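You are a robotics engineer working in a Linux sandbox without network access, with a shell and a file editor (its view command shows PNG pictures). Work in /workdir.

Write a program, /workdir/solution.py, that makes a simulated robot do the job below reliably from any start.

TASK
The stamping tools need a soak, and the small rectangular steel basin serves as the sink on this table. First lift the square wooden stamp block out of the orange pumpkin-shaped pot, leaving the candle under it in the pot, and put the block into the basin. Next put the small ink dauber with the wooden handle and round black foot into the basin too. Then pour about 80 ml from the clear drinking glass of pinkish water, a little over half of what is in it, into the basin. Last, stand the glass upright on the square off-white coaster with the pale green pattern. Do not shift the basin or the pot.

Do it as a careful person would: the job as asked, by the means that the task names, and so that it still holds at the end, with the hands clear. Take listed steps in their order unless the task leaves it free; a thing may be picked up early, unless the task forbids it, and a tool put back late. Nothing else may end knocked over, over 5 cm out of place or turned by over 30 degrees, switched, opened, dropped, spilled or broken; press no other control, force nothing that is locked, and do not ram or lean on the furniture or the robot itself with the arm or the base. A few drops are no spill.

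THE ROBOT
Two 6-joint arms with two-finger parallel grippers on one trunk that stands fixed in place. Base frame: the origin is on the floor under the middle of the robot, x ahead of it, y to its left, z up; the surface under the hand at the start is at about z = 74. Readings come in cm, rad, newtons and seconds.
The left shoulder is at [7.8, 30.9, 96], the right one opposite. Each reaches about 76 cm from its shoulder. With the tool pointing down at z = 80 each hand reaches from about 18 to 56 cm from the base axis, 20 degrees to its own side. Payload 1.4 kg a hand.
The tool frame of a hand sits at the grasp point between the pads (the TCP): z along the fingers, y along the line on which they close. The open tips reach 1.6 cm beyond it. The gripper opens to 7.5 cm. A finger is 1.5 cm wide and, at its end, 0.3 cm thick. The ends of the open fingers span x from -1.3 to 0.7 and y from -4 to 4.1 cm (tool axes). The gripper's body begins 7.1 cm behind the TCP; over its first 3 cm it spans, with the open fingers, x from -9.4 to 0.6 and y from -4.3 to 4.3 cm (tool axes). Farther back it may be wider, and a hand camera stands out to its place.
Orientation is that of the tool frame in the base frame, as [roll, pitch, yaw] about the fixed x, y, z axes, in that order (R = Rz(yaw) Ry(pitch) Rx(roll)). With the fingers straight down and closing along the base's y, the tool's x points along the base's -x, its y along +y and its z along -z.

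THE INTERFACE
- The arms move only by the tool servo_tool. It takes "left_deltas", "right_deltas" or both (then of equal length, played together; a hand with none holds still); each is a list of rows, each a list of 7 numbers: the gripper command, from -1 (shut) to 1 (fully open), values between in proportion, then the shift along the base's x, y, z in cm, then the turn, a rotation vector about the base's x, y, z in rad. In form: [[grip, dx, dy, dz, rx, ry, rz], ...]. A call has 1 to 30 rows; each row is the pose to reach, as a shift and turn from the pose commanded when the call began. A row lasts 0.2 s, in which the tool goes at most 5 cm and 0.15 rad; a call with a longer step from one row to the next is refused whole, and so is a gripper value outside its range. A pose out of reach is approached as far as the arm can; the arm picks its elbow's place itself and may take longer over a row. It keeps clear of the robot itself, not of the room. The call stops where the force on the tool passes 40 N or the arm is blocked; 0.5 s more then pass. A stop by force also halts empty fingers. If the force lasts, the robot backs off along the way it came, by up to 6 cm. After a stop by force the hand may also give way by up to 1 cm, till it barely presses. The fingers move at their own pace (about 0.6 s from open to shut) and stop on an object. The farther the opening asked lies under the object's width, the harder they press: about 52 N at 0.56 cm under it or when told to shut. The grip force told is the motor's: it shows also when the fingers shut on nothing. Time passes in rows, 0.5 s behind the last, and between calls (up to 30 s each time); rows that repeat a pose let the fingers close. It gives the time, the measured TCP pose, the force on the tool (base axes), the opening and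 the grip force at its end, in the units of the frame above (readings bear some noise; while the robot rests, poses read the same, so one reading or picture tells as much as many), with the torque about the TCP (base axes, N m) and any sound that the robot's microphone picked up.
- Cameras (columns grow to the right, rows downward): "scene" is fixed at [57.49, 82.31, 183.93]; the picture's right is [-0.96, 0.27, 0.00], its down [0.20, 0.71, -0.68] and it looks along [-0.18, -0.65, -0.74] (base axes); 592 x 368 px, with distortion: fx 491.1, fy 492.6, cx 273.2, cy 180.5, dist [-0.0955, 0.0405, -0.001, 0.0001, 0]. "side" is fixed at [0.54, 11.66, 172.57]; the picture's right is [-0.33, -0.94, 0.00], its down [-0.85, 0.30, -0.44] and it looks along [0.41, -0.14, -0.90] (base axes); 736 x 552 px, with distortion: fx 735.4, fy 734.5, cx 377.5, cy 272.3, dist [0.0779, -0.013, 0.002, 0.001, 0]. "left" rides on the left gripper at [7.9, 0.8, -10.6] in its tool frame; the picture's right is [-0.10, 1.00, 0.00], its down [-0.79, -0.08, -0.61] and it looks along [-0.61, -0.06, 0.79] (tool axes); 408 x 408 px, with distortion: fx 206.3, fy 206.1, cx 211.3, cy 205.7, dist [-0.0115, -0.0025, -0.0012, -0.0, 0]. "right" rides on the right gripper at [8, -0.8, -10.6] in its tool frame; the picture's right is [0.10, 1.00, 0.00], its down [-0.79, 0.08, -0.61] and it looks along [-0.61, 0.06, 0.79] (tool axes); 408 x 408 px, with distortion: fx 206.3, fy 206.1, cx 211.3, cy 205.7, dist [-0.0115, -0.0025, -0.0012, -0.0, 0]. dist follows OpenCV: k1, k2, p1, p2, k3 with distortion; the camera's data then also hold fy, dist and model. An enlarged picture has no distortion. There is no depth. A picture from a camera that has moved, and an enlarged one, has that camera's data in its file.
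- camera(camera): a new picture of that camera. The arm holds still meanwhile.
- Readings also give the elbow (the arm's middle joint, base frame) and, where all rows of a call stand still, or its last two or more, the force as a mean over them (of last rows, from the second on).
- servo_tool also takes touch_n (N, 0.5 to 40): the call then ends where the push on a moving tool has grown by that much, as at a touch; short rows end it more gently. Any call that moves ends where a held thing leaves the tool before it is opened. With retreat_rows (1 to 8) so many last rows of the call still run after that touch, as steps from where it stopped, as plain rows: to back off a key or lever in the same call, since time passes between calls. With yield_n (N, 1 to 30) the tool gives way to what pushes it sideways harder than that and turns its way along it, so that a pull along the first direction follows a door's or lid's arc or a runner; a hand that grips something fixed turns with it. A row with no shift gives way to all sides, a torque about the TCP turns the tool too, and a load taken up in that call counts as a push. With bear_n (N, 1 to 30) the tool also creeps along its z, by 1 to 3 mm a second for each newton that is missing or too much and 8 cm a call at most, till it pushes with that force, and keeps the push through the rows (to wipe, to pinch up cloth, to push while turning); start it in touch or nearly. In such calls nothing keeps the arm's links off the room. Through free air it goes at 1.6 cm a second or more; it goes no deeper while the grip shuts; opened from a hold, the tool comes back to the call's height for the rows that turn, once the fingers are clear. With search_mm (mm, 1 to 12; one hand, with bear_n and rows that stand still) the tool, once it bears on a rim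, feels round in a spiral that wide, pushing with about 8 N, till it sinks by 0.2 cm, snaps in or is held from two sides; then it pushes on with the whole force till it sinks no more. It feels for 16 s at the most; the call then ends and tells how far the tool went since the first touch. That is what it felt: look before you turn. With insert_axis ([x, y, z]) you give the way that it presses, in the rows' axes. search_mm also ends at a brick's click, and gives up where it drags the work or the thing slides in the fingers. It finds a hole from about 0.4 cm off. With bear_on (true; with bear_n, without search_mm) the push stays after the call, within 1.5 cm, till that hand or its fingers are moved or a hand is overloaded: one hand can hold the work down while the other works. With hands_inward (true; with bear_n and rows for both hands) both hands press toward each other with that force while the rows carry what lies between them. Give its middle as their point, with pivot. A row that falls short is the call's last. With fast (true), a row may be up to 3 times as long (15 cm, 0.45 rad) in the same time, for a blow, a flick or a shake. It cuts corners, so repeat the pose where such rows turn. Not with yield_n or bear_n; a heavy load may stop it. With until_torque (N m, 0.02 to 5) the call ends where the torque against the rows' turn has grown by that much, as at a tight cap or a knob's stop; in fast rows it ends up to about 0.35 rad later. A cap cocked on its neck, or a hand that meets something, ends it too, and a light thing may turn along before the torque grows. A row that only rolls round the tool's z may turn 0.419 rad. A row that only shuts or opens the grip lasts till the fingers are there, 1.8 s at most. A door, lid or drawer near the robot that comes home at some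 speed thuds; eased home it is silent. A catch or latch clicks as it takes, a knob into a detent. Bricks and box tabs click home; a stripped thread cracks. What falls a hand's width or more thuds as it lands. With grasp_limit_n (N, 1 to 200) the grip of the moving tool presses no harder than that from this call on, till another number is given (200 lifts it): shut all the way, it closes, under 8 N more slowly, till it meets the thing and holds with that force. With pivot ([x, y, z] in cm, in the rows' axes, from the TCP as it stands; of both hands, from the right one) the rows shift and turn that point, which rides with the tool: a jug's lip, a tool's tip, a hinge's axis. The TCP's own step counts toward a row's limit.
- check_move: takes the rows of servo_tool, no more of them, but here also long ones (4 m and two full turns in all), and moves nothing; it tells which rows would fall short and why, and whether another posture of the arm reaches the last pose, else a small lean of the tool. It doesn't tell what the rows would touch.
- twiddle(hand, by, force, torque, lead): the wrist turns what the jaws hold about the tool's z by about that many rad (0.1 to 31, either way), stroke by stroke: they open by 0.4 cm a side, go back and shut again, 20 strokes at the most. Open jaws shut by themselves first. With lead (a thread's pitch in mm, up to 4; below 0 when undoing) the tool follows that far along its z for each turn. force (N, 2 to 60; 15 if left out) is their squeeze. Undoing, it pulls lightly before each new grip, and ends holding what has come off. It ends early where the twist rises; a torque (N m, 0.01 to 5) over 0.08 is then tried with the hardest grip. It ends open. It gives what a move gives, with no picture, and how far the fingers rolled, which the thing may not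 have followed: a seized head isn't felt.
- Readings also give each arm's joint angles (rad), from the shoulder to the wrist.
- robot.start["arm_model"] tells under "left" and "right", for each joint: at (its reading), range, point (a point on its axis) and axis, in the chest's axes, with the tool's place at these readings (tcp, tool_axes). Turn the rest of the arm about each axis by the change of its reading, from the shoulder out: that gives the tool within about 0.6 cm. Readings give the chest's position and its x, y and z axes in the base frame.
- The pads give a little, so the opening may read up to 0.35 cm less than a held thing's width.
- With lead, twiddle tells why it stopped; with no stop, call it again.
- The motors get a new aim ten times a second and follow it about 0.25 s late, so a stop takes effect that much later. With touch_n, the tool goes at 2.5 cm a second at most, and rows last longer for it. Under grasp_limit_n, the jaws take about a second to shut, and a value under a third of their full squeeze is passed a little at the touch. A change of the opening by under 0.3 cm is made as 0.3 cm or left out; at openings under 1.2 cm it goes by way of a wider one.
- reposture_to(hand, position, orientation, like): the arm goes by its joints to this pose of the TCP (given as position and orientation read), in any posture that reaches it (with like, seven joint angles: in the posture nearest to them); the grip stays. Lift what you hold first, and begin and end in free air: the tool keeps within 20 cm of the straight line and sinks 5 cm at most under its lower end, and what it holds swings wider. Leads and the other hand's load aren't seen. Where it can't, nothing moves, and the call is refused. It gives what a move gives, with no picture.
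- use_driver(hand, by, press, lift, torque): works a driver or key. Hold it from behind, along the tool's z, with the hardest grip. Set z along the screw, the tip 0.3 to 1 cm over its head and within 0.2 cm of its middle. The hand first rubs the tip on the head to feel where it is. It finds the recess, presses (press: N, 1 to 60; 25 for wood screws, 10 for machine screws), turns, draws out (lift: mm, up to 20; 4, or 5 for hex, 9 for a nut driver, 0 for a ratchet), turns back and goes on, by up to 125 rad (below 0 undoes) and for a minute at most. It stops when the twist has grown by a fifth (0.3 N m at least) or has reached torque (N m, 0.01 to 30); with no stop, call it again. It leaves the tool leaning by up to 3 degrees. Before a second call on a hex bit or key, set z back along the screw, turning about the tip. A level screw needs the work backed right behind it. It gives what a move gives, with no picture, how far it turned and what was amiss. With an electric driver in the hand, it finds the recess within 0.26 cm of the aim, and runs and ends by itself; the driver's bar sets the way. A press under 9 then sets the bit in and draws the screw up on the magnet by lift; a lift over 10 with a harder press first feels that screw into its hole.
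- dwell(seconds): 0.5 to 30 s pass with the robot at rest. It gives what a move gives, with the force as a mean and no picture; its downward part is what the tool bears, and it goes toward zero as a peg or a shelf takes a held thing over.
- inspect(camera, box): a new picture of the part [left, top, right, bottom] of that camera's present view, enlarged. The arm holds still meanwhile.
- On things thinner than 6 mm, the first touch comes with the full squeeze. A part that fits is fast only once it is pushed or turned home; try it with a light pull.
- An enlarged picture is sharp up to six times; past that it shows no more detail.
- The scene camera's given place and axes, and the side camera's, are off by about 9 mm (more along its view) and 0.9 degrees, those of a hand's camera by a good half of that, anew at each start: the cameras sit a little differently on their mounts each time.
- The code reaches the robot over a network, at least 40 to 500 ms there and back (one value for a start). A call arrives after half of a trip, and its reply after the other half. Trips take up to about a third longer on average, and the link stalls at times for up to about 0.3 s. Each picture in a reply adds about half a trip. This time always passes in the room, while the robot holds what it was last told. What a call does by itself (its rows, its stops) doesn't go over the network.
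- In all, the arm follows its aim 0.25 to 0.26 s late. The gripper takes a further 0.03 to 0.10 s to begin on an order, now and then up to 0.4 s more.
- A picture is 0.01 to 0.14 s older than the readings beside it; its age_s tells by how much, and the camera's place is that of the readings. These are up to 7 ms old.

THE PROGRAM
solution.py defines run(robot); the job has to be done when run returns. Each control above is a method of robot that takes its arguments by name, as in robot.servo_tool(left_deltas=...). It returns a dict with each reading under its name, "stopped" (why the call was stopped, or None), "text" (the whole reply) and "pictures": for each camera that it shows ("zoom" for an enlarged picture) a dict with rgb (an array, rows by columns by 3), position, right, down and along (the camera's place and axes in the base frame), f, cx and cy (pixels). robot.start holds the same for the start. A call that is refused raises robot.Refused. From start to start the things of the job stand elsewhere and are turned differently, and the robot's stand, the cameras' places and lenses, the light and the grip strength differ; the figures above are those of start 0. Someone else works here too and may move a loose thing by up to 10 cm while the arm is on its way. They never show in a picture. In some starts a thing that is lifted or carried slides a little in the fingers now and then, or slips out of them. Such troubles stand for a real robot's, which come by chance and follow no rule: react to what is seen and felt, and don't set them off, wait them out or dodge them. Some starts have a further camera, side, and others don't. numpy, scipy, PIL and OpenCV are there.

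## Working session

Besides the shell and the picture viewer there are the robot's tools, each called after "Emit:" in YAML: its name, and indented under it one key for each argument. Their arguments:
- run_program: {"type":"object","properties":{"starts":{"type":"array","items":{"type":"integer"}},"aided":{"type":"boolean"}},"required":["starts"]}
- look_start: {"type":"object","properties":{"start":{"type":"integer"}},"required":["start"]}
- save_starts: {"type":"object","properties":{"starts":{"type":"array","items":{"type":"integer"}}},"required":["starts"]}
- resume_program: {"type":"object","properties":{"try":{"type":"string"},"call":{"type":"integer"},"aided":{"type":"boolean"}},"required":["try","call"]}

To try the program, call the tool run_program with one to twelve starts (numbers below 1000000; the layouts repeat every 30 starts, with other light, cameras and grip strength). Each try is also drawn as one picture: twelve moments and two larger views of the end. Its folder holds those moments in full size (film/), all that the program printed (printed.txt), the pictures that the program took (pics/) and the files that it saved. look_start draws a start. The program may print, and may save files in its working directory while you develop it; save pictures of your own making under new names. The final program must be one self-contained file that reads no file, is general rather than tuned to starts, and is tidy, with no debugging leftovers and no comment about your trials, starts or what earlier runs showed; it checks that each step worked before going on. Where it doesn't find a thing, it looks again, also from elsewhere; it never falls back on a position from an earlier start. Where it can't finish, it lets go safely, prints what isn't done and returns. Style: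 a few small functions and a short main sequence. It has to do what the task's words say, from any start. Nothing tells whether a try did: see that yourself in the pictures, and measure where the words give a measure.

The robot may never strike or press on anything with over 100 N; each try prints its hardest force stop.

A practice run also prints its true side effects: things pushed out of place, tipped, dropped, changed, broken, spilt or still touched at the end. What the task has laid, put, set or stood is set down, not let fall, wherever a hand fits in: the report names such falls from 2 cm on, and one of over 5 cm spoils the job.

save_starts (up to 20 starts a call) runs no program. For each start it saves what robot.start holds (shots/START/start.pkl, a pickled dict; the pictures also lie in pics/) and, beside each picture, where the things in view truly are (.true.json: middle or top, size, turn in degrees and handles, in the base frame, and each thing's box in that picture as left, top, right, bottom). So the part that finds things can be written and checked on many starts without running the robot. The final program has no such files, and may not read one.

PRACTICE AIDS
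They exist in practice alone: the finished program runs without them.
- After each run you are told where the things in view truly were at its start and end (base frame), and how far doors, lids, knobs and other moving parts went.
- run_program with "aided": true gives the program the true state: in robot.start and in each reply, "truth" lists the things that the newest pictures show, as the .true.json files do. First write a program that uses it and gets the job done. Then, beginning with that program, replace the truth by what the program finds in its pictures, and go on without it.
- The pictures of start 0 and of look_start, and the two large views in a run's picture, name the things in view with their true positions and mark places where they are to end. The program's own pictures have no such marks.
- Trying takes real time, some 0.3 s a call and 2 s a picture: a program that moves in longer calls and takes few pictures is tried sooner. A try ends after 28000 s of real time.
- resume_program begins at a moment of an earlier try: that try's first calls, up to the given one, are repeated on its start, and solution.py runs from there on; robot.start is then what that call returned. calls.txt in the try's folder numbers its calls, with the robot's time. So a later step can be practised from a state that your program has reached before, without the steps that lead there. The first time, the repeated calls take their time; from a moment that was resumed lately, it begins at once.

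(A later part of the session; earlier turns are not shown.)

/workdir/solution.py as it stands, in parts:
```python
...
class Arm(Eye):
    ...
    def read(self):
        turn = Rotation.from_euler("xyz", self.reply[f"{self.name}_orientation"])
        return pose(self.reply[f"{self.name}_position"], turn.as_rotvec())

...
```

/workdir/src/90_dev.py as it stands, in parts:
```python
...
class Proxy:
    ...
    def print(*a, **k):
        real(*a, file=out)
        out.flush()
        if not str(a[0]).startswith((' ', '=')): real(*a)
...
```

View /workdir/runs/037_start615/film.png

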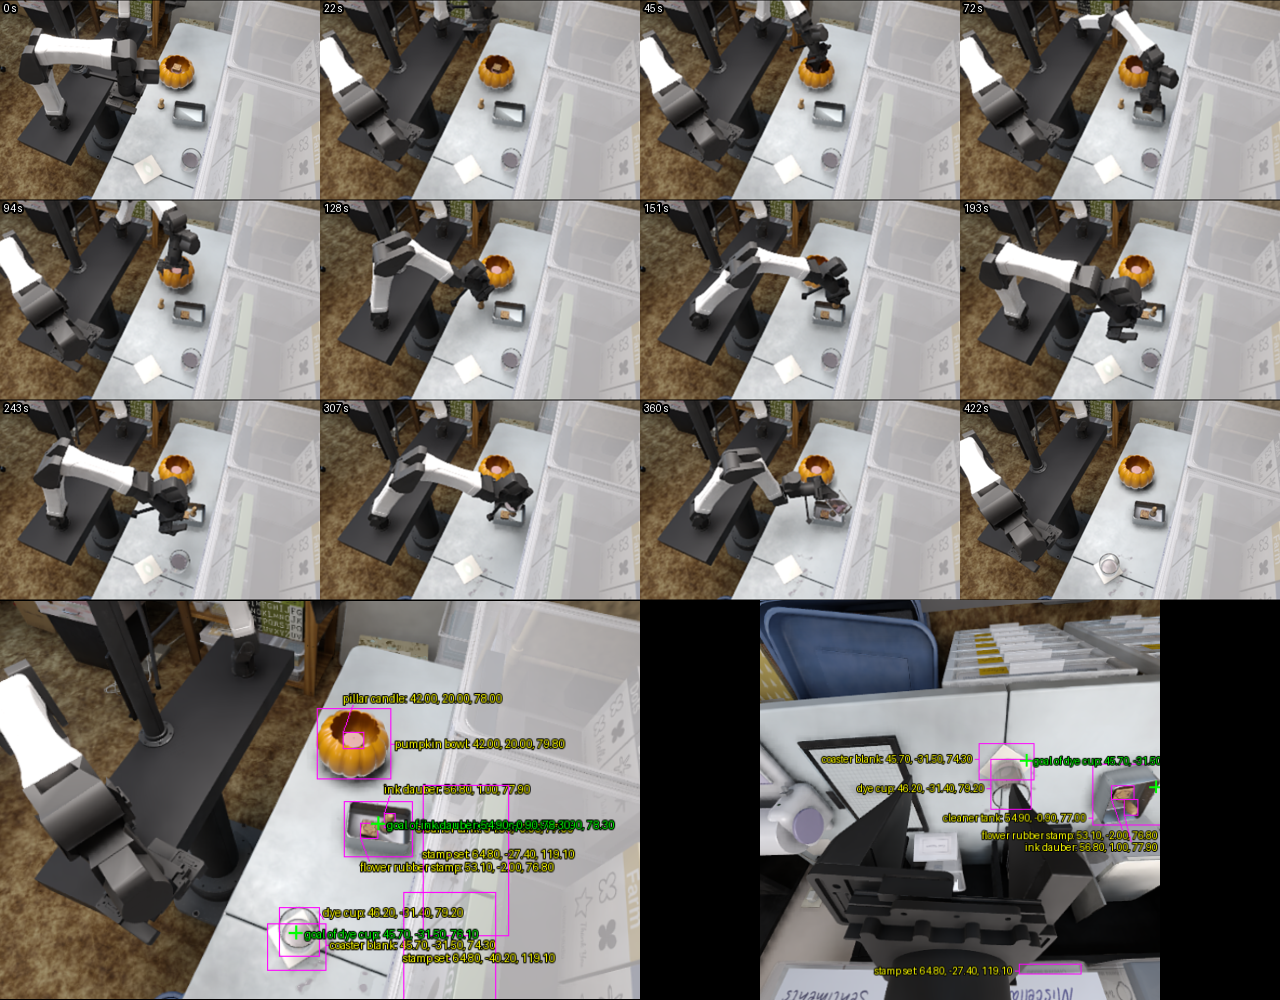

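Emit:
run_program:
  starts: [620,621,622,623,624,625,626,627,628,629]

```text
start 620: the program ran to its end; ended at 330 s after 187 calls; force stops 0; side effects: none; picture: runs/038_start620/film.png
truly, at the start (base frame, cm): flower rubber stamp middle [42.0, 20.0, 82.7], turned 0.0 degrees; cleaner tank middle [53.4, 1.6, 77.0], turned 95.0 degrees; ink dauber middle [33.1, -3.3, 77.5], turned -51.0 degrees; dye cup middle [57.5, -15.5, 78.6], turned -113.0 degrees; coaster blank middle [34.7, -12.9, 74.3], turned -82.0 degrees; pumpkin bowl middle [42.0, 20.0, 79.8], turned 0.0 degrees; pillar candle middle [42.0, 20.0, 78.0], turned 0.0 degrees; folder wallet middle [63.8, -1.2, 116.7], turned -90.0 degrees; stamp set middle [64.8, -27.4, 119.1], turned -90.0 degrees; right paper tower top drawer middle [45.7, -25.3, 61.2], slid to 0.0 (shut 0.0, open 27.0)
truly, at the end (base frame, cm): flower rubber stamp middle [52.1, 3.6, 76.9], turned -5.0 degrees; cleaner tank middle [53.4, 1.6, 77.0], turned 95.0 degrees; ink dauber middle [52.5, -2.2, 77.9], turned -72.0 degrees; dye cup middle [35.2, -12.5, 79.2], turned -173.0 degrees; coaster blank middle [34.7, -12.9, 74.3], turned -82.0 degrees; pumpkin bowl middle [42.0, 20.0, 79.8], turned 0.0 degrees; pillar candle middle [42.0, 20.0, 78.0], turned 0.0 degrees; stamp set middle [64.8, -40.2, 119.1], turned -90.0 degrees
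truly, parts that move: right paper tower top drawer slides from 0 (shut) to 270 (open) mm: 0 at the start, 0 to 0 on the way, 0 at the end; left paper tower top drawer slides from 0 (shut) to 270 (open) mm: 0 at the start, 0 to 0 on the way, 0 at the end; left paper tower fifth drawer slides from 0 (shut) to 270 (open) mm: 0 at the start, 0 to 0 on the way, 0 at the end; right paper tower sixth drawer slides from 0 (shut) to 270 (open) mm: 0 at the start, 0 to 0 on the way, 0 at the end; right paper tower fifth drawer slides from 0 (shut) to 270 (open) mm: 0 at the start, 0 to 0 on the way, 0 at the end
Done, with 86 ml poured.

start 621: the program ran to its end; ended at 416 s after 216 calls; force stops 0; side effects: none; picture: runs/038_start621/film.png
truly, at the start (base frame, cm): flower rubber stamp middle [42.0, 20.0, 82.7], turned 0.0 degrees; cleaner tank middle [56.1, -1.6, 77.0], turned 106.0 degrees; ink dauber middle [39.4, 7.3, 77.5], turned 79.0 degrees; dye cup middle [58.6, -20.2, 78.6], turned -158.0 degrees; coaster blank middle [40.8, -19.4, 74.3], turned 40.0 degrees; pumpkin bowl middle [42.0, 20.0, 79.8], turned 0.0 degrees; pillar candle middle [42.0, 20.0, 78.0], turned 0.0 degrees; folder wallet middle [63.8, -1.2, 116.7], turned -90.0 degrees; stamp set middle [64.8, -27.4, 119.1], turned -90.0 degrees; right paper tower top drawer middle [45.7, -25.3, 61.2], slid to 0.0 (shut 0.0, open 27.0)
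truly, at the end (base frame, cm): flower rubber stamp middle [54.6, 0.7, 76.8], turned 12.0 degrees; cleaner tank middle [56.1, -1.6, 77.0], turned 106.0 degrees; ink dauber middle [55.9, -5.6, 77.9], turned 21.0 degrees; dye cup middle [41.4, -19.7, 79.2], turned -172.0 degrees; coaster blank middle [40.8, -19.4, 74.3], turned 40.0 degrees; pumpkin bowl middle [42.0, 20.0, 79.8], turned 0.0 degrees; pillar candle middle [42.0, 20.0, 78.0], turned 0.0 degrees; stamp set middle [64.8, -40.2, 119.1], turned -90.0 degrees
truly, parts that move: right paper tower top drawer slides from 0 (shut) to 270 (open) mm: 0 at the start, 0 to 0 on the way, 0 at the end; left paper tower top drawer slides from 0 (shut) to 270 (open) mm: 0 at the start, 0 to 0 on the way, 0 at the end; left paper tower fifth drawer slides from 0 (shut) to 270 (open) mm: 0 at the start, 0 to 0 on the way, 0 at the end; right paper tower sixth drawer slides from 0 (shut) to 270 (open) mm: 0 at the start, 0 to 0 on the way, 0 at the end; left paper tower fourth drawer slides from 0 (shut) to 270 (open) mm: 0 at the start, 0 to 0 on the way, 0 at the end; right paper tower fifth drawer slides from 0 (shut) to 270 (open) mm: 0 at the start, 0 to 0 on the way, 0 at the end
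Done, with 75 ml poured.

start 622: the program ran to its end; ended at 375 s after 195 calls; force stops 0; side effects: none; picture: runs/038_start622/film.png
truly, at the start (base frame, cm): flower rubber stamp middle [42.0, 20.0, 82.7], turned 0.0 degrees; cleaner tank middle [59.2, 2.6, 77.0], turned -90.0 degrees; ink dauber middle [35.1, 3.5, 77.5], turned 49.0 degrees; dye cup middle [57.8, -16.9, 78.6], turned -132.0 degrees; coaster blank middle [39.3, -21.7, 74.3], turned -127.0 degrees; pumpkin bowl middle [42.0, 20.0, 79.8], turned 0.0 degrees; pillar candle middle [42.0, 20.0, 78.0], turned 0.0 degrees; folder wallet middle [63.8, -1.2, 116.7], turned -90.0 degrees; stamp set middle [64.8, -27.4, 119.1], turned -90.0 degrees; right paper tower top drawer middle [45.7, -25.3, 61.2], slid to 0.0 (shut 0.0, open 27.0)
truly, at the end (base frame, cm): flower rubber stamp middle [59.6, 5.3, 76.9], turned 10.0 degrees; cleaner tank middle [59.2, 2.6, 77.0], turned -90.0 degrees; ink dauber middle [57.7, -1.0, 77.9], turned 71.0 degrees; dye cup middle [39.8, -21.8, 79.2], turned -157.0 degrees; coaster blank middle [39.4, -21.7, 74.3], turned -127.0 degrees; pumpkin bowl middle [42.0, 20.0, 79.8], turned 0.0 degrees; pillar candle middle [42.0, 20.0, 78.0], turned 0.0 degrees; stamp set middle [64.8, -40.2, 119.1], turned -90.0 degrees
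truly, parts that move: right paper tower top drawer slides from 0 (shut) to 270 (open) mm: 0 at the start, 0 to 0 on the way, 0 at the end; left paper tower top drawer slides from 0 (shut) to 270 (open) mm: 0 at the start, 0 to 0 on the way, 0 at the end; left paper tower fifth drawer slides from 0 (shut) to 270 (open) mm: 0 at the start, 0 to 0 on the way, 0 at the end; right paper tower sixth drawer slides from 0 (shut) to 270 (open) mm: 0 at the start, 0 to 0 on the way, 0 at the end; left paper tower fourth drawer slides from 0 (shut) to 270 (open) mm: 0 at the start, 0 to 0 on the way, 0 at the end
Done, with 87 ml poured.

start 623: the program ran to its end; ended at 299 s after 193 calls; force stops 0; side effects: none; picture: runs/038_start623/film.png
truly, at the start (base frame, cm): flower rubber stamp middle [42.0, 20.0, 82.7], turned 0.0 degrees; cleaner tank middle [35.5, 0.9, 77.0], turned -162.0 degrees; ink dauber middle [43.6, -9.7, 77.5], turned -125.0 degrees; dye cup middle [58.6, -31.1, 78.6], turned -27.0 degrees; coaster blank middle [36.1, -21.1, 74.3], turned 92.0 degrees; pumpkin bowl middle [42.0, 20.0, 79.8], turned 0.0 degrees; pillar candle middle [42.0, 20.0, 78.0], turned 0.0 degrees; folder wallet middle [63.8, -1.2, 116.7], turned -90.0 degrees; stamp set middle [64.8, -27.4, 119.1], turned -90.0 degrees; right paper tower top drawer middle [45.7, -25.3, 61.2], slid to 0.0 (shut 0.0, open 27.0)
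truly, at the end (base frame, cm): flower rubber stamp middle [34.0, 1.7, 76.8], turned -62.0 degrees; cleaner tank middle [35.5, 0.9, 77.0], turned -162.0 degrees; ink dauber middle [38.3, 3.3, 77.9], turned -134.0 degrees; dye cup middle [36.4, -21.1, 79.2], turned 10.0 degrees; coaster blank middle [36.1, -21.1, 74.3], turned 92.0 degrees; pumpkin bowl middle [42.0, 20.0, 79.8], turned 0.0 degrees; pillar candle middle [42.0, 20.0, 78.0], turned 0.0 degrees; stamp set middle [64.8, -40.2, 119.1], turned -90.0 degrees
truly, parts that move: right paper tower top drawer slides from 0 (shut) to 270 (open) mm: 0 at the start, 0 to 0 on the way, 0 at the end; left paper tower top drawer slides from 0 (shut) to 270 (open) mm: 0 at the start, 0 to 0 on the way, 0 at the end; left paper tower fifth drawer slides from 0 (shut) to 270 (open) mm: 0 at the start, 0 to 0 on the way, 0 at the end; left paper tower fourth drawer slides from 0 (shut) to 270 (open) mm: 0 at the start, 0 to 0 on the way, 0 at the end; right paper tower sixth drawer slides from 0 (shut) to 270 (open) mm: 0 at the start, 0 to 0 on the way, 0 at the end; right paper tower fifth drawer slides from 0 (shut) to 270 (open) mm: 0 at the start, 0 to 0 on the way, 0 at the end; stamping platform lid turns from 0 (shut) to 125 (open) degrees: -0 at the start, -0 to -0 on the way, -0 at the end
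Done, with 82 ml poured.

start 624: the program ran to its end; ended at 296 s after 202 calls; force stops 0; side effects: none; picture: runs/038_start624/film.png
truly, at the start (base frame, cm): flower rubber stamp middle [47.0, 15.0, 82.7], turned 0.0 degrees; cleaner tank middle [58.1, -4.0, 77.0], turned -17.0 degrees; ink dauber middle [35.8, -1.2, 77.5], turned 86.0 degrees; dye cup middle [68.2, -20.7, 78.6], turned 155.0 degrees; coaster blank middle [49.4, -17.1, 74.3], turned 0.0 degrees; pumpkin bowl middle [47.0, 15.0, 79.8], turned 0.0 degrees; pillar candle middle [47.0, 15.0, 78.0], turned 0.0 degrees
truly, at the end (base frame, cm): flower rubber stamp middle [54.7, -5.7, 76.9], turned -17.0 degrees; cleaner tank middle [58.1, -4.0, 77.0], turned -17.0 degrees; ink dauber middle [60.5, -5.9, 77.9], turned 66.0 degrees; dye cup middle [49.6, -17.1, 79.2], turned 170.0 degrees; coaster blank middle [49.4, -17.1, 74.3], turned 0.0 degrees; pumpkin bowl middle [47.0, 15.0, 79.8], turned 0.0 degrees; pillar candle middle [47.0, 15.0, 78.0], turned 0.0 degrees
truly, parts that move: right paper tower top drawer slides from 0 (shut) to 270 (open) mm: 0 at the start, 0 to 0 on the way, 0 at the end; left paper tower top drawer slides from 0 (shut) to 270 (open) mm: 0 at the start, 0 to 0 on the way, 0 at the end; left paper tower fifth drawer slides from 0 (shut) to 270 (open) mm: 0 at the start, 0 to 0 on the way, 0 at the end; right paper tower sixth drawer slides from 0 (shut) to 270 (open) mm: 0 at the start, 0 to 0 on the way, 0 at the end; right paper tower fifth drawer slides from 0 (shut) to 270 (open) mm: 0 at the start, 0 to 0 on the way, 0 at the end
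Done, with 83 ml poured.

start 625: the program ran to its end; ended at 374 s after 187 calls; force stops 0; side effects: none; picture: runs/038_start625/film.png
truly, at the start (base frame, cm): flower rubber stamp middle [42.0, 25.0, 82.7], turned 0.0 degrees; cleaner tank middle [49.8, -2.6, 77.0], turned -103.0 degrees; ink dauber middle [35.2, 1.4, 77.5], turned 160.0 degrees; dye cup middle [60.7, -16.6, 78.6], turned 86.0 degrees; coaster blank middle [36.9, -10.6, 74.3], turned -5.0 degrees; pumpkin bowl middle [42.0, 25.0, 79.8], turned 0.0 degrees; pillar candle middle [42.0, 25.0, 78.0], turned 0.0 degrees; stamp set middle [64.8, -22.4, 119.1], turned -90.0 degrees; folder wallet middle [63.8, 3.8, 116.7], turned -90.0 degrees; right paper tower top drawer middle [45.7, -20.3, 61.2], slid to 0.0 (shut 0.0, open 27.0); stamp set middle [64.8, -35.2, 119.1], turned -90.0 degrees
truly, at the end (base frame, cm): flower rubber stamp middle [48.8, 0.1, 76.9], turned -35.0 degrees; cleaner tank middle [49.8, -2.6, 77.0], turned -103.0 degrees; ink dauber middle [47.7, -6.0, 77.9], turned 101.0 degrees; dye cup middle [36.9, -10.0, 79.2], turned 53.0 degrees; coaster blank middle [36.9, -10.5, 74.3], turned -5.0 degrees; pumpkin bowl middle [42.0, 25.0, 79.8], turned 0.0 degrees; pillar candle middle [42.0, 25.0, 78.0], turned 0.0 degrees; stamp set middle [64.8, -35.2, 119.1], turned -90.0 degrees
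truly, parts that move: right paper tower top drawer slides from 0 (shut) to 270 (open) mm: 0 at the start, 0 to 0 on the way, 0 at the end; left paper tower top drawer slides from 0 (shut) to 270 (open) mm: 0 at the start, 0 to 0 on the way, 0 at the end; left paper tower fifth drawer slides from 0 (shut) to 270 (open) mm: 0 at the start, 0 to 0 on the way, 0 at the end; right paper tower sixth drawer slides from 0 (shut) to 270 (open) mm: 0 at the start, 0 to 0 on the way, 0 at the end; right paper tower fifth drawer slides from 0 (shut) to 270 (open) mm: 0 at the start, 0 to 0 on the way, 0 at the end
Done, with 82 ml poured.

start 626: the program ran to its end; ended at 286 s after 195 calls; force stops 0; side effects: none; picture: runs/038_start626/film.png
truly, at the start (base frame, cm): flower rubber stamp middle [47.0, 15.0, 82.7], turned 0.0 degrees; cleaner tank middle [57.2, -6.1, 77.0], turned 154.0 degrees; ink dauber middle [44.3, -0.6, 77.5], turned -166.0 degrees; dye cup middle [66.0, -22.1, 78.6], turned -86.0 degrees; coaster blank middle [41.3, -22.8, 74.3], turned 170.0 degrees; pumpkin bowl middle [47.0, 15.0, 79.8], turned 0.0 degrees; pillar candle middle [47.0, 15.0, 78.0], turned 0.0 degrees; folder wallet middle [68.8, -6.2, 116.7], turned -90.0 degrees
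truly, at the end (base frame, cm): flower rubber stamp middle [55.5, -5.0, 76.9], turned 92.0 degrees; cleaner tank middle [57.2, -6.1, 77.0], turned 154.0 degrees; ink dauber middle [61.3, -6.4, 77.9], turned -173.0 degrees; dye cup middle [42.2, -22.2, 79.2], turned -110.0 degrees; coaster blank middle [41.3, -22.8, 74.3], turned 170.0 degrees; pumpkin bowl middle [47.0, 15.0, 79.8], turned 0.0 degrees; pillar candle middle [47.0, 15.0, 78.0], turned 0.0 degrees
truly, parts that move: left paper tower top drawer slides from 0 (shut) to 270 (open) mm: 0 at the start, 0 to 0 on the way, 0 at the end; left paper tower fifth drawer slides from 0 (shut) to 270 (open) mm: 0 at the start, 0 to 0 on the way, 0 at the end; right paper tower top drawer slides from 0 (shut) to 270 (open) mm: 0 at the start, 0 to 0 on the way, 0 at the end; right paper tower sixth drawer slides from 0 (shut) to 270 (open) mm: 0 at the start, 0 to 0 on the way, 0 at the end
Done, with 80 ml poured.

start 627: the program ran to its end; ended at 308 s after 186 calls; force stops 0; side effects: none; picture: runs/038_start627/film.png
truly, at the start (base frame, cm): flower rubber stamp middle [47.0, 25.0, 82.7], turned 0.0 degrees; cleaner tank middle [53.1, 0.0, 77.0], turned 170.0 degrees; ink dauber middle [51.9, 9.7, 77.5], turned 81.0 degrees; dye cup middle [55.2, -16.3, 78.6], turned -142.0 degrees; coaster blank middle [39.6, -14.7, 74.3], turned 173.0 degrees; pumpkin bowl middle [47.0, 25.0, 79.8], turned 0.0 degrees; pillar candle middle [47.0, 25.0, 78.0], turned 0.0 degrees
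truly, at the end (base frame, cm): flower rubber stamp middle [47.8, -1.7, 76.9], turned -11.0 degrees; cleaner tank middle [53.1, 0.0, 77.0], turned 170.0 degrees; ink dauber middle [55.0, 1.1, 77.9], turned 61.0 degrees; dye cup middle [40.3, -14.6, 79.2], turned -121.0 degrees; coaster blank middle [39.6, -14.7, 74.3], turned 173.0 degrees; pumpkin bowl middle [47.0, 25.0, 79.8], turned 0.0 degrees; pillar candle middle [47.0, 25.0, 78.0], turned 0.0 degrees
truly, parts that move: left paper tower top drawer slides from 0 (shut) to 270 (open) mm: 0 at the start, 0 to 0 on the way, 0 at the end; left paper tower fifth drawer slides from 0 (shut) to 270 (open) mm: 0 at the start, 0 to 0 on the way, 0 at the end; right paper tower top drawer slides from 0 (shut) to 270 (open) mm: 0 at the start, 0 to 0 on the way, 0 at the end; right paper tower sixth drawer slides from 0 (shut) to 270 (open) mm: 0 at the start, 0 to 0 on the way, 0 at the end; right paper tower fifth drawer slides from 0 (shut) to 270 (open) mm: 0 at the start, 0 to 0 on the way, 0 at the end
Done, with 79 ml poured.

start 628: the program ran to its end; ended at 311 s after 211 calls; force stops 0; side effects: none; picture: runs/038_start628/film.png
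truly, at the start (base frame, cm): flower rubber stamp middle [42.0, 20.0, 82.7], turned 0.0 degrees; cleaner tank middle [55.3, -2.6, 77.0], turned 79.0 degrees; ink dauber middle [44.6, -10.1, 77.5], turned -104.0 degrees; dye cup middle [61.8, -17.0, 78.6], turned -96.0 degrees; coaster blank middle [40.8, -31.3, 74.3], turned -1.0 degrees; pumpkin bowl middle [42.0, 20.0, 79.8], turned 0.0 degrees; pillar candle middle [42.0, 20.0, 78.0], turned 0.0 degrees; folder wallet middle [63.8, -1.2, 116.7], turned -90.0 degrees; stamp set middle [64.8, -27.4, 119.1], turned -90.0 degrees; right paper tower top drawer middle [45.7, -25.3, 61.2], slid to 0.0 (shut 0.0, open 27.0)
truly, at the end (base frame, cm): flower rubber stamp middle [52.7, -2.9, 76.9], turned -11.0 degrees; cleaner tank middle [55.3, -2.6, 77.0], turned 79.0 degrees; ink dauber middle [54.6, 1.2, 77.9], turned -85.0 degrees; dye cup middle [41.3, -31.2, 79.2], turned -103.0 degrees; coaster blank middle [40.8, -31.3, 74.3], turned -1.0 degrees; pumpkin bowl middle [42.0, 20.0, 79.8], turned 0.0 degrees; pillar candle middle [42.0, 20.0, 78.0], turned 0.0 degrees; stamp set middle [64.8, -40.2, 119.1], turned -90.0 degrees
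truly, parts that move: right paper tower top drawer slides from 0 (shut) to 270 (open) mm: 0 at the start, 0 to 0 on the way, 0 at the end; left paper tower top drawer slides from 0 (shut) to 270 (open) mm: 0 at the start, 0 to 0 on the way, 0 at the end; left paper tower fifth drawer slides from 0 (shut) to 270 (open) mm: 0 at the start, 0 to 0 on the way, 0 at the end; right paper tower sixth drawer slides from 0 (shut) to 270 (open) mm: 0 at the start, 0 to 0 on the way, 0 at the end; stamping platform lid turns from 0 (shut) to 125 (open) degrees: -0 at the start, -0 to -0 on the way, -0 at the end
Setback: the glass slipped out of the fingers
Done, with 87 ml poured.

start 629: the program ran to its end; ended at 400 s after 204 calls; force stops 0; side effects: none; picture: runs/038_start629/film.png
truly, at the start (base frame, cm): flower rubber stamp middle [47.0, 25.0, 82.7], turned 0.0 degrees; cleaner tank middle [55.9, 3.5, 77.0], turned -134.0 degrees; ink dauber middle [35.7, -8.7, 77.5], turned -91.0 degrees; dye cup middle [66.3, -14.7, 78.6], turned -4.0 degrees; coaster blank middle [41.4, -19.8, 74.3], turned -142.0 degrees; pumpkin bowl middle [47.0, 25.0, 79.8], turned 0.0 degrees; pillar candle middle [47.0, 25.0, 78.0], turned 0.0 degrees
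truly, at the end (base frame, cm): flower rubber stamp middle [53.9, -0.5, 76.9], turned 75.0 degrees; cleaner tank middle [55.9, 3.5, 77.0], turned -134.0 degrees; ink dauber middle [59.6, 4.8, 76.8], turned -176.0 degrees; dye cup middle [42.2, -19.9, 79.2], turned -10.0 degrees; coaster blank middle [41.4, -19.8, 74.3], turned -142.0 degrees; pumpkin bowl middle [47.0, 25.0, 79.8], turned 0.0 degrees; pillar candle middle [47.0, 25.0, 78.0], turned 0.0 degrees
truly, parts that move: right paper tower top drawer slides from 0 (shut) to 270 (open) mm: 0 at the start, 0 to 0 on the way, 0 at the end; left paper tower top drawer slides from 0 (shut) to 270 (open) mm: 0 at the start, 0 to 0 on the way, 0 at the end; left paper tower fifth drawer slides from 0 (shut) to 270 (open) mm: 0 at the start, 0 to 0 on the way, 0 at the end; right paper tower sixth drawer slides from 0 (shut) to 270 (open) mm: 0 at the start, 0 to 0 on the way, 0 at the end; right paper tower fifth drawer slides from 0 (shut) to 270 (open) mm: 0 at the start, 0 to 0 on the way, 0 at the end; stamping platform lid turns from 0 (shut) to 125 (open) degrees: -0 at the start, -0 to -0 on the way, -0 at the end
Done, with 78 ml poured.
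```

```bash
cd /workdir && python - <<'E'
import glob
from PIL import Image, ImageDraw
for b in ('037','038'):
    ds=sorted(glob.glob(f'runs/{b}_*'))
    W,H=400,250
    out=Image.new('RGB',(4*W,3*H))
    for k,d in enumerate(ds):
        im=Image.open(d+'/film.png').crop((0,600,640,1000)) if False else Image.open(sorted(glob.glob(d+'/film/*.png'))[-1])
        im=im.resize((W,H)); ImageDraw.Draw(im).text((4,4),d[5:],fill='yellow'); out.paste(im,(k%4*W,k//4*H))
    out.save(f'v/ends{b}.png')
E
for r in 037_start615 038_start628; do echo $r; cat runs/$r/printed.txt; ls runs/$r/pics/*.png | sed 's/.*\///' | tr '\n' ' '; echo; done; cmp solution.py runs/038_start629/solution.py && echo same
```

```text
037_start615
Setback: the glass slipped out of the fingers
Setback: the glass is not where it was
Done, with 75 ml poured.
000_left.png 000_right.png 000_scene.png 000_side.png 005_right.png 007_right.png 008_zoom.png 009_zoom.png 011_zoom.png 012_zoom.png 013_zoom.png 019_left.png 020_zoom.png 024_left.png 025_zoom.png 026_zoom.png 030_left.png 046_left.png 047_zoom.png 051_left.png 068_left.png 069_zoom.png 070_zoom.png 073_left.png 079_right.png 080_zoom.png 083_right.png 096_right.png 097_zoom.png 098_zoom.png 102_right.png 120_right.png 121_zoom.png 122_zoom.png 125_right.png 129_right.png 130_zoom.png 134_right.png 135_zoom.png 141_right.png 142_zoom.png 151_right.png 152_zoom.png 160_right.png 161_zoom.png 165_right.png 166_zoom.png 169_right.png 170_zoom.png 176_right.png 177_zoom.png 185_right.png 186_zoom.png 191_right.png 192_zoom.png 193_zoom.png 197_right.png 201_right.png 202_zoom.png 223_right.png 224_zoom.png 245_right.png 246_zoom.png 250_right.png 251_zoom.png 254_right.png 256_right.png 257_zoom.png 272_right.png 273_zoom.png 275_right.png 
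038_start628
Setback: the glass slipped out of the fingers
Done, with 87 ml poured.
000_left.png 000_right.png 000_scene.png 000_side.png 005_right.png 007_right.png 008_zoom.png 009_zoom.png 010_zoom.png 011_zoom.png 012_zoom.png 017_left.png 018_zoom.png 023_left.png 024_zoom.png 025_zoom.png 029_left.png 043_left.png 044_zoom.png 048_left.png 060_left.png 061_zoom.png 062_zoom.png 065_left.png 069_left.png 070_zoom.png 074_left.png 087_left.png 088_zoom.png 089_zoom.png 093_left.png 110_left.png 112_zoom.png 113_zoom.png 115_left.png 120_right.png 121_zoom.png 125_right.png 126_zoom.png 131_right.png 132_zoom.png 140_right.png 141_zoom.png 149_right.png 150_zoom.png 153_right.png 154_zoom.png 160_right.png 161_zoom.png 168_right.png 169_zoom.png 173_right.png 174_zoom.png 175_zoom.png 178_right.png 182_right.png 183_zoom.png 197_right.png 198_zoom.png 213_right.png 214_zoom.png 219_right.png 220_zoom.png 223_right.png 225_right.png 226_zoom.png 240_right.png 241_zoom.png 243_right.png 
same
```

View /workdir/v/ends037.png

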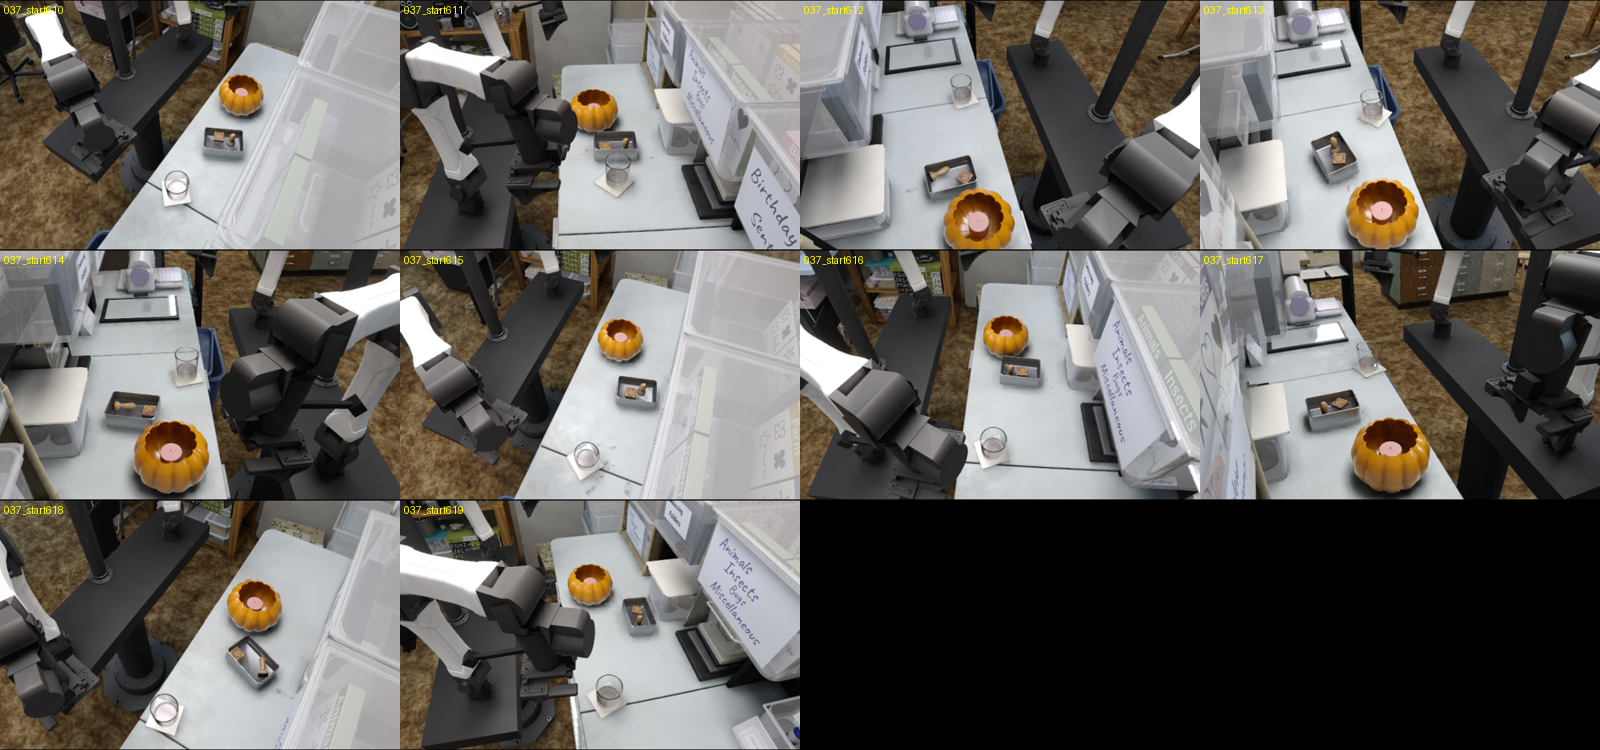

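View /workdir/v/ends038.png

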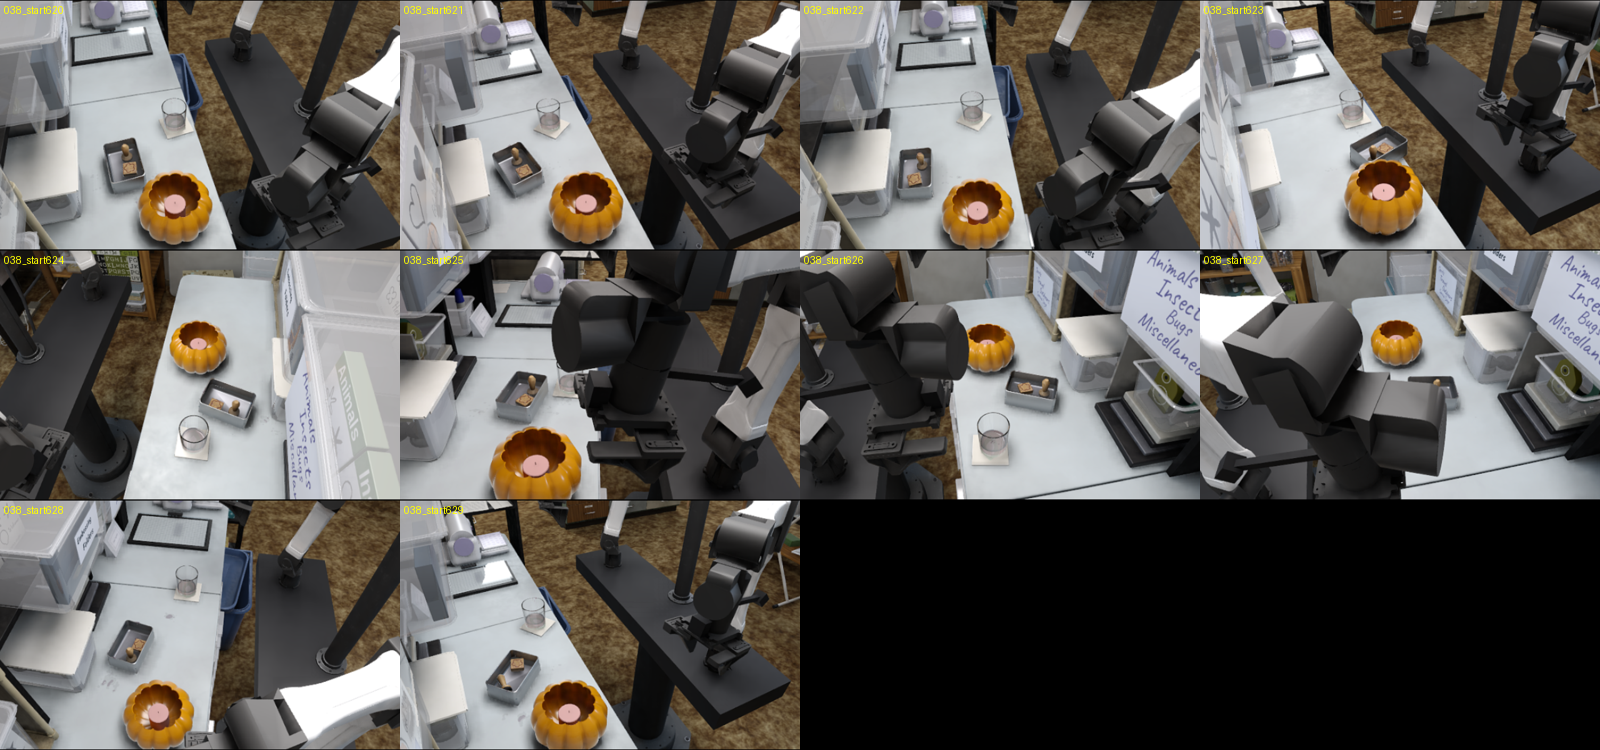

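```bash
cd /workdir && python - <<'E'
import glob
from PIL import Image
out=Image.new('RGB',(1400,1000))
for j,(d,box) in enumerate([('037_start615',(.35,.55,.75,1)),('038_start628',(.15,.25,.6,.85))]):
    f=sorted(glob.glob(f'runs/{d}/film/*.png'))
    for i,p in enumerate((f[1],f[-1])):
        im=Image.open(p); w,h=im.size
        out.paste(im.crop((box[0]*w,box[1]*h,box[2]*w,box[3]*h)).resize((700,500),Image.LANCZOS),(700*i,500*j))
out.save('v/slips.png')
E
```

```text
(no output)
```

View /workdir/v/slips.png

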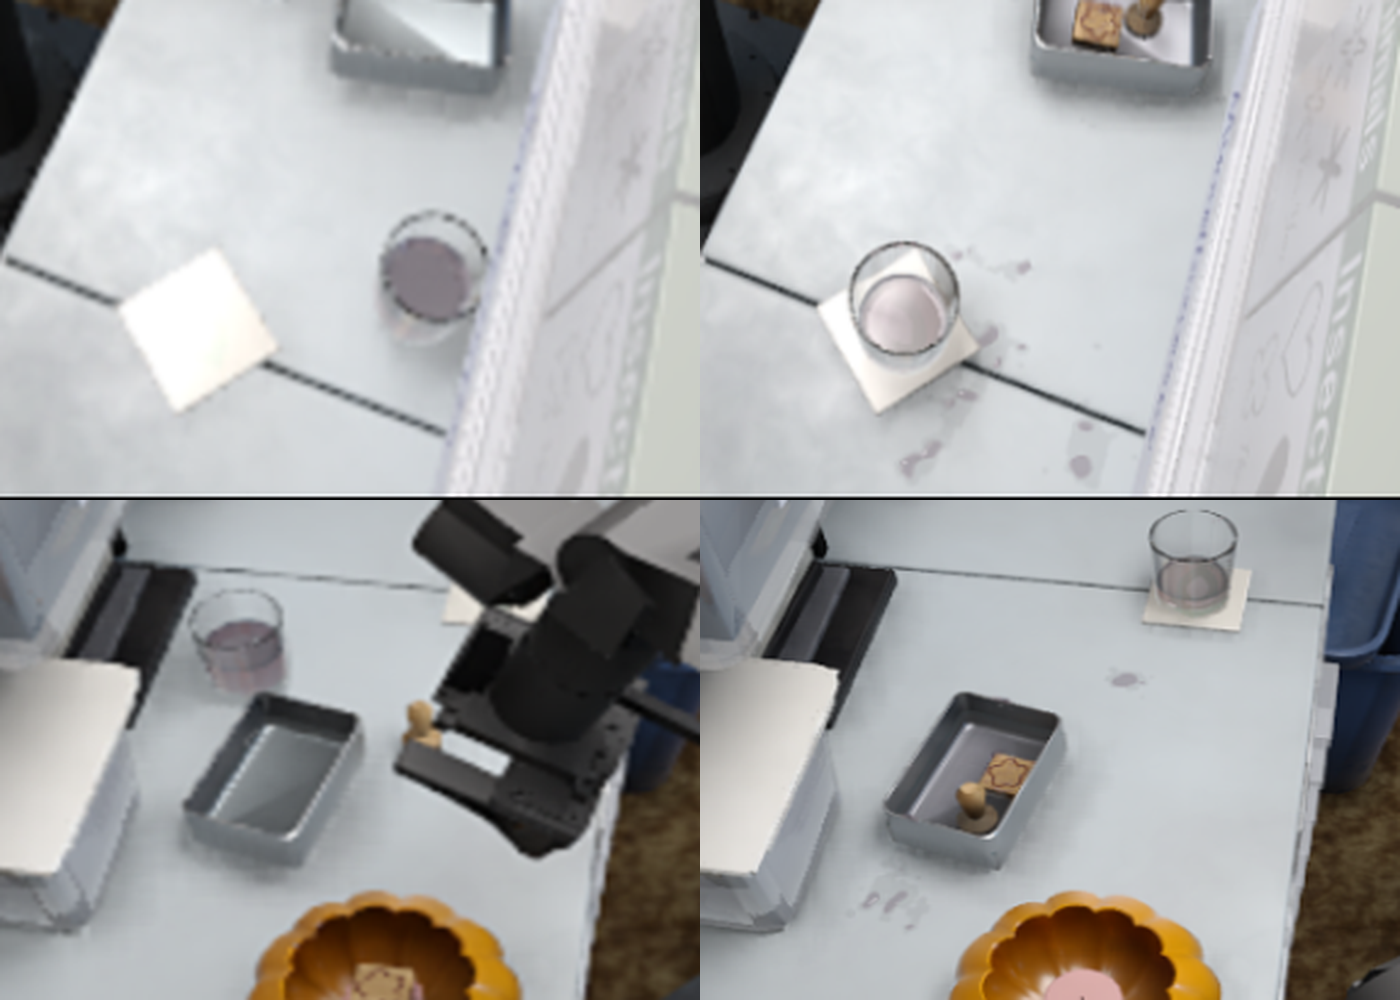

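```bash
cd /workdir && cmp solution.py clean_036.py && cmp solution.py runs/036_start600/solution.py && echo identical; grep -n -i -E "open\(|pickle|truth|debug|trial|earlier|start [0-9]|imwrite|print\(" solution.py; python - <<'E'
import ast,re,collections
s=open('solution.py').read(); t=ast.parse(s)
words=collections.Counter(re.findall(r'\w+',s))
names=[n.name for n in ast.walk(t) if isinstance(n,(ast.FunctionDef,ast.ClassDef))]+[n.id for n in ast.walk(t) if isinstance(n,ast.Name) and isinstance(n.ctx,ast.Store)]
print('unused:',sorted({n for n in names if words[n]<2 and not n.startswith('__')}))
E
```

```text
identical
1375:            print("Setback:", trouble)
1393:        print(f"Not done: {', '.join(step[0] for step in steps)}.")
1395:        print(f"Done, with {world.full - world.water:.0f} ml poured.")
unused: ['run']
```

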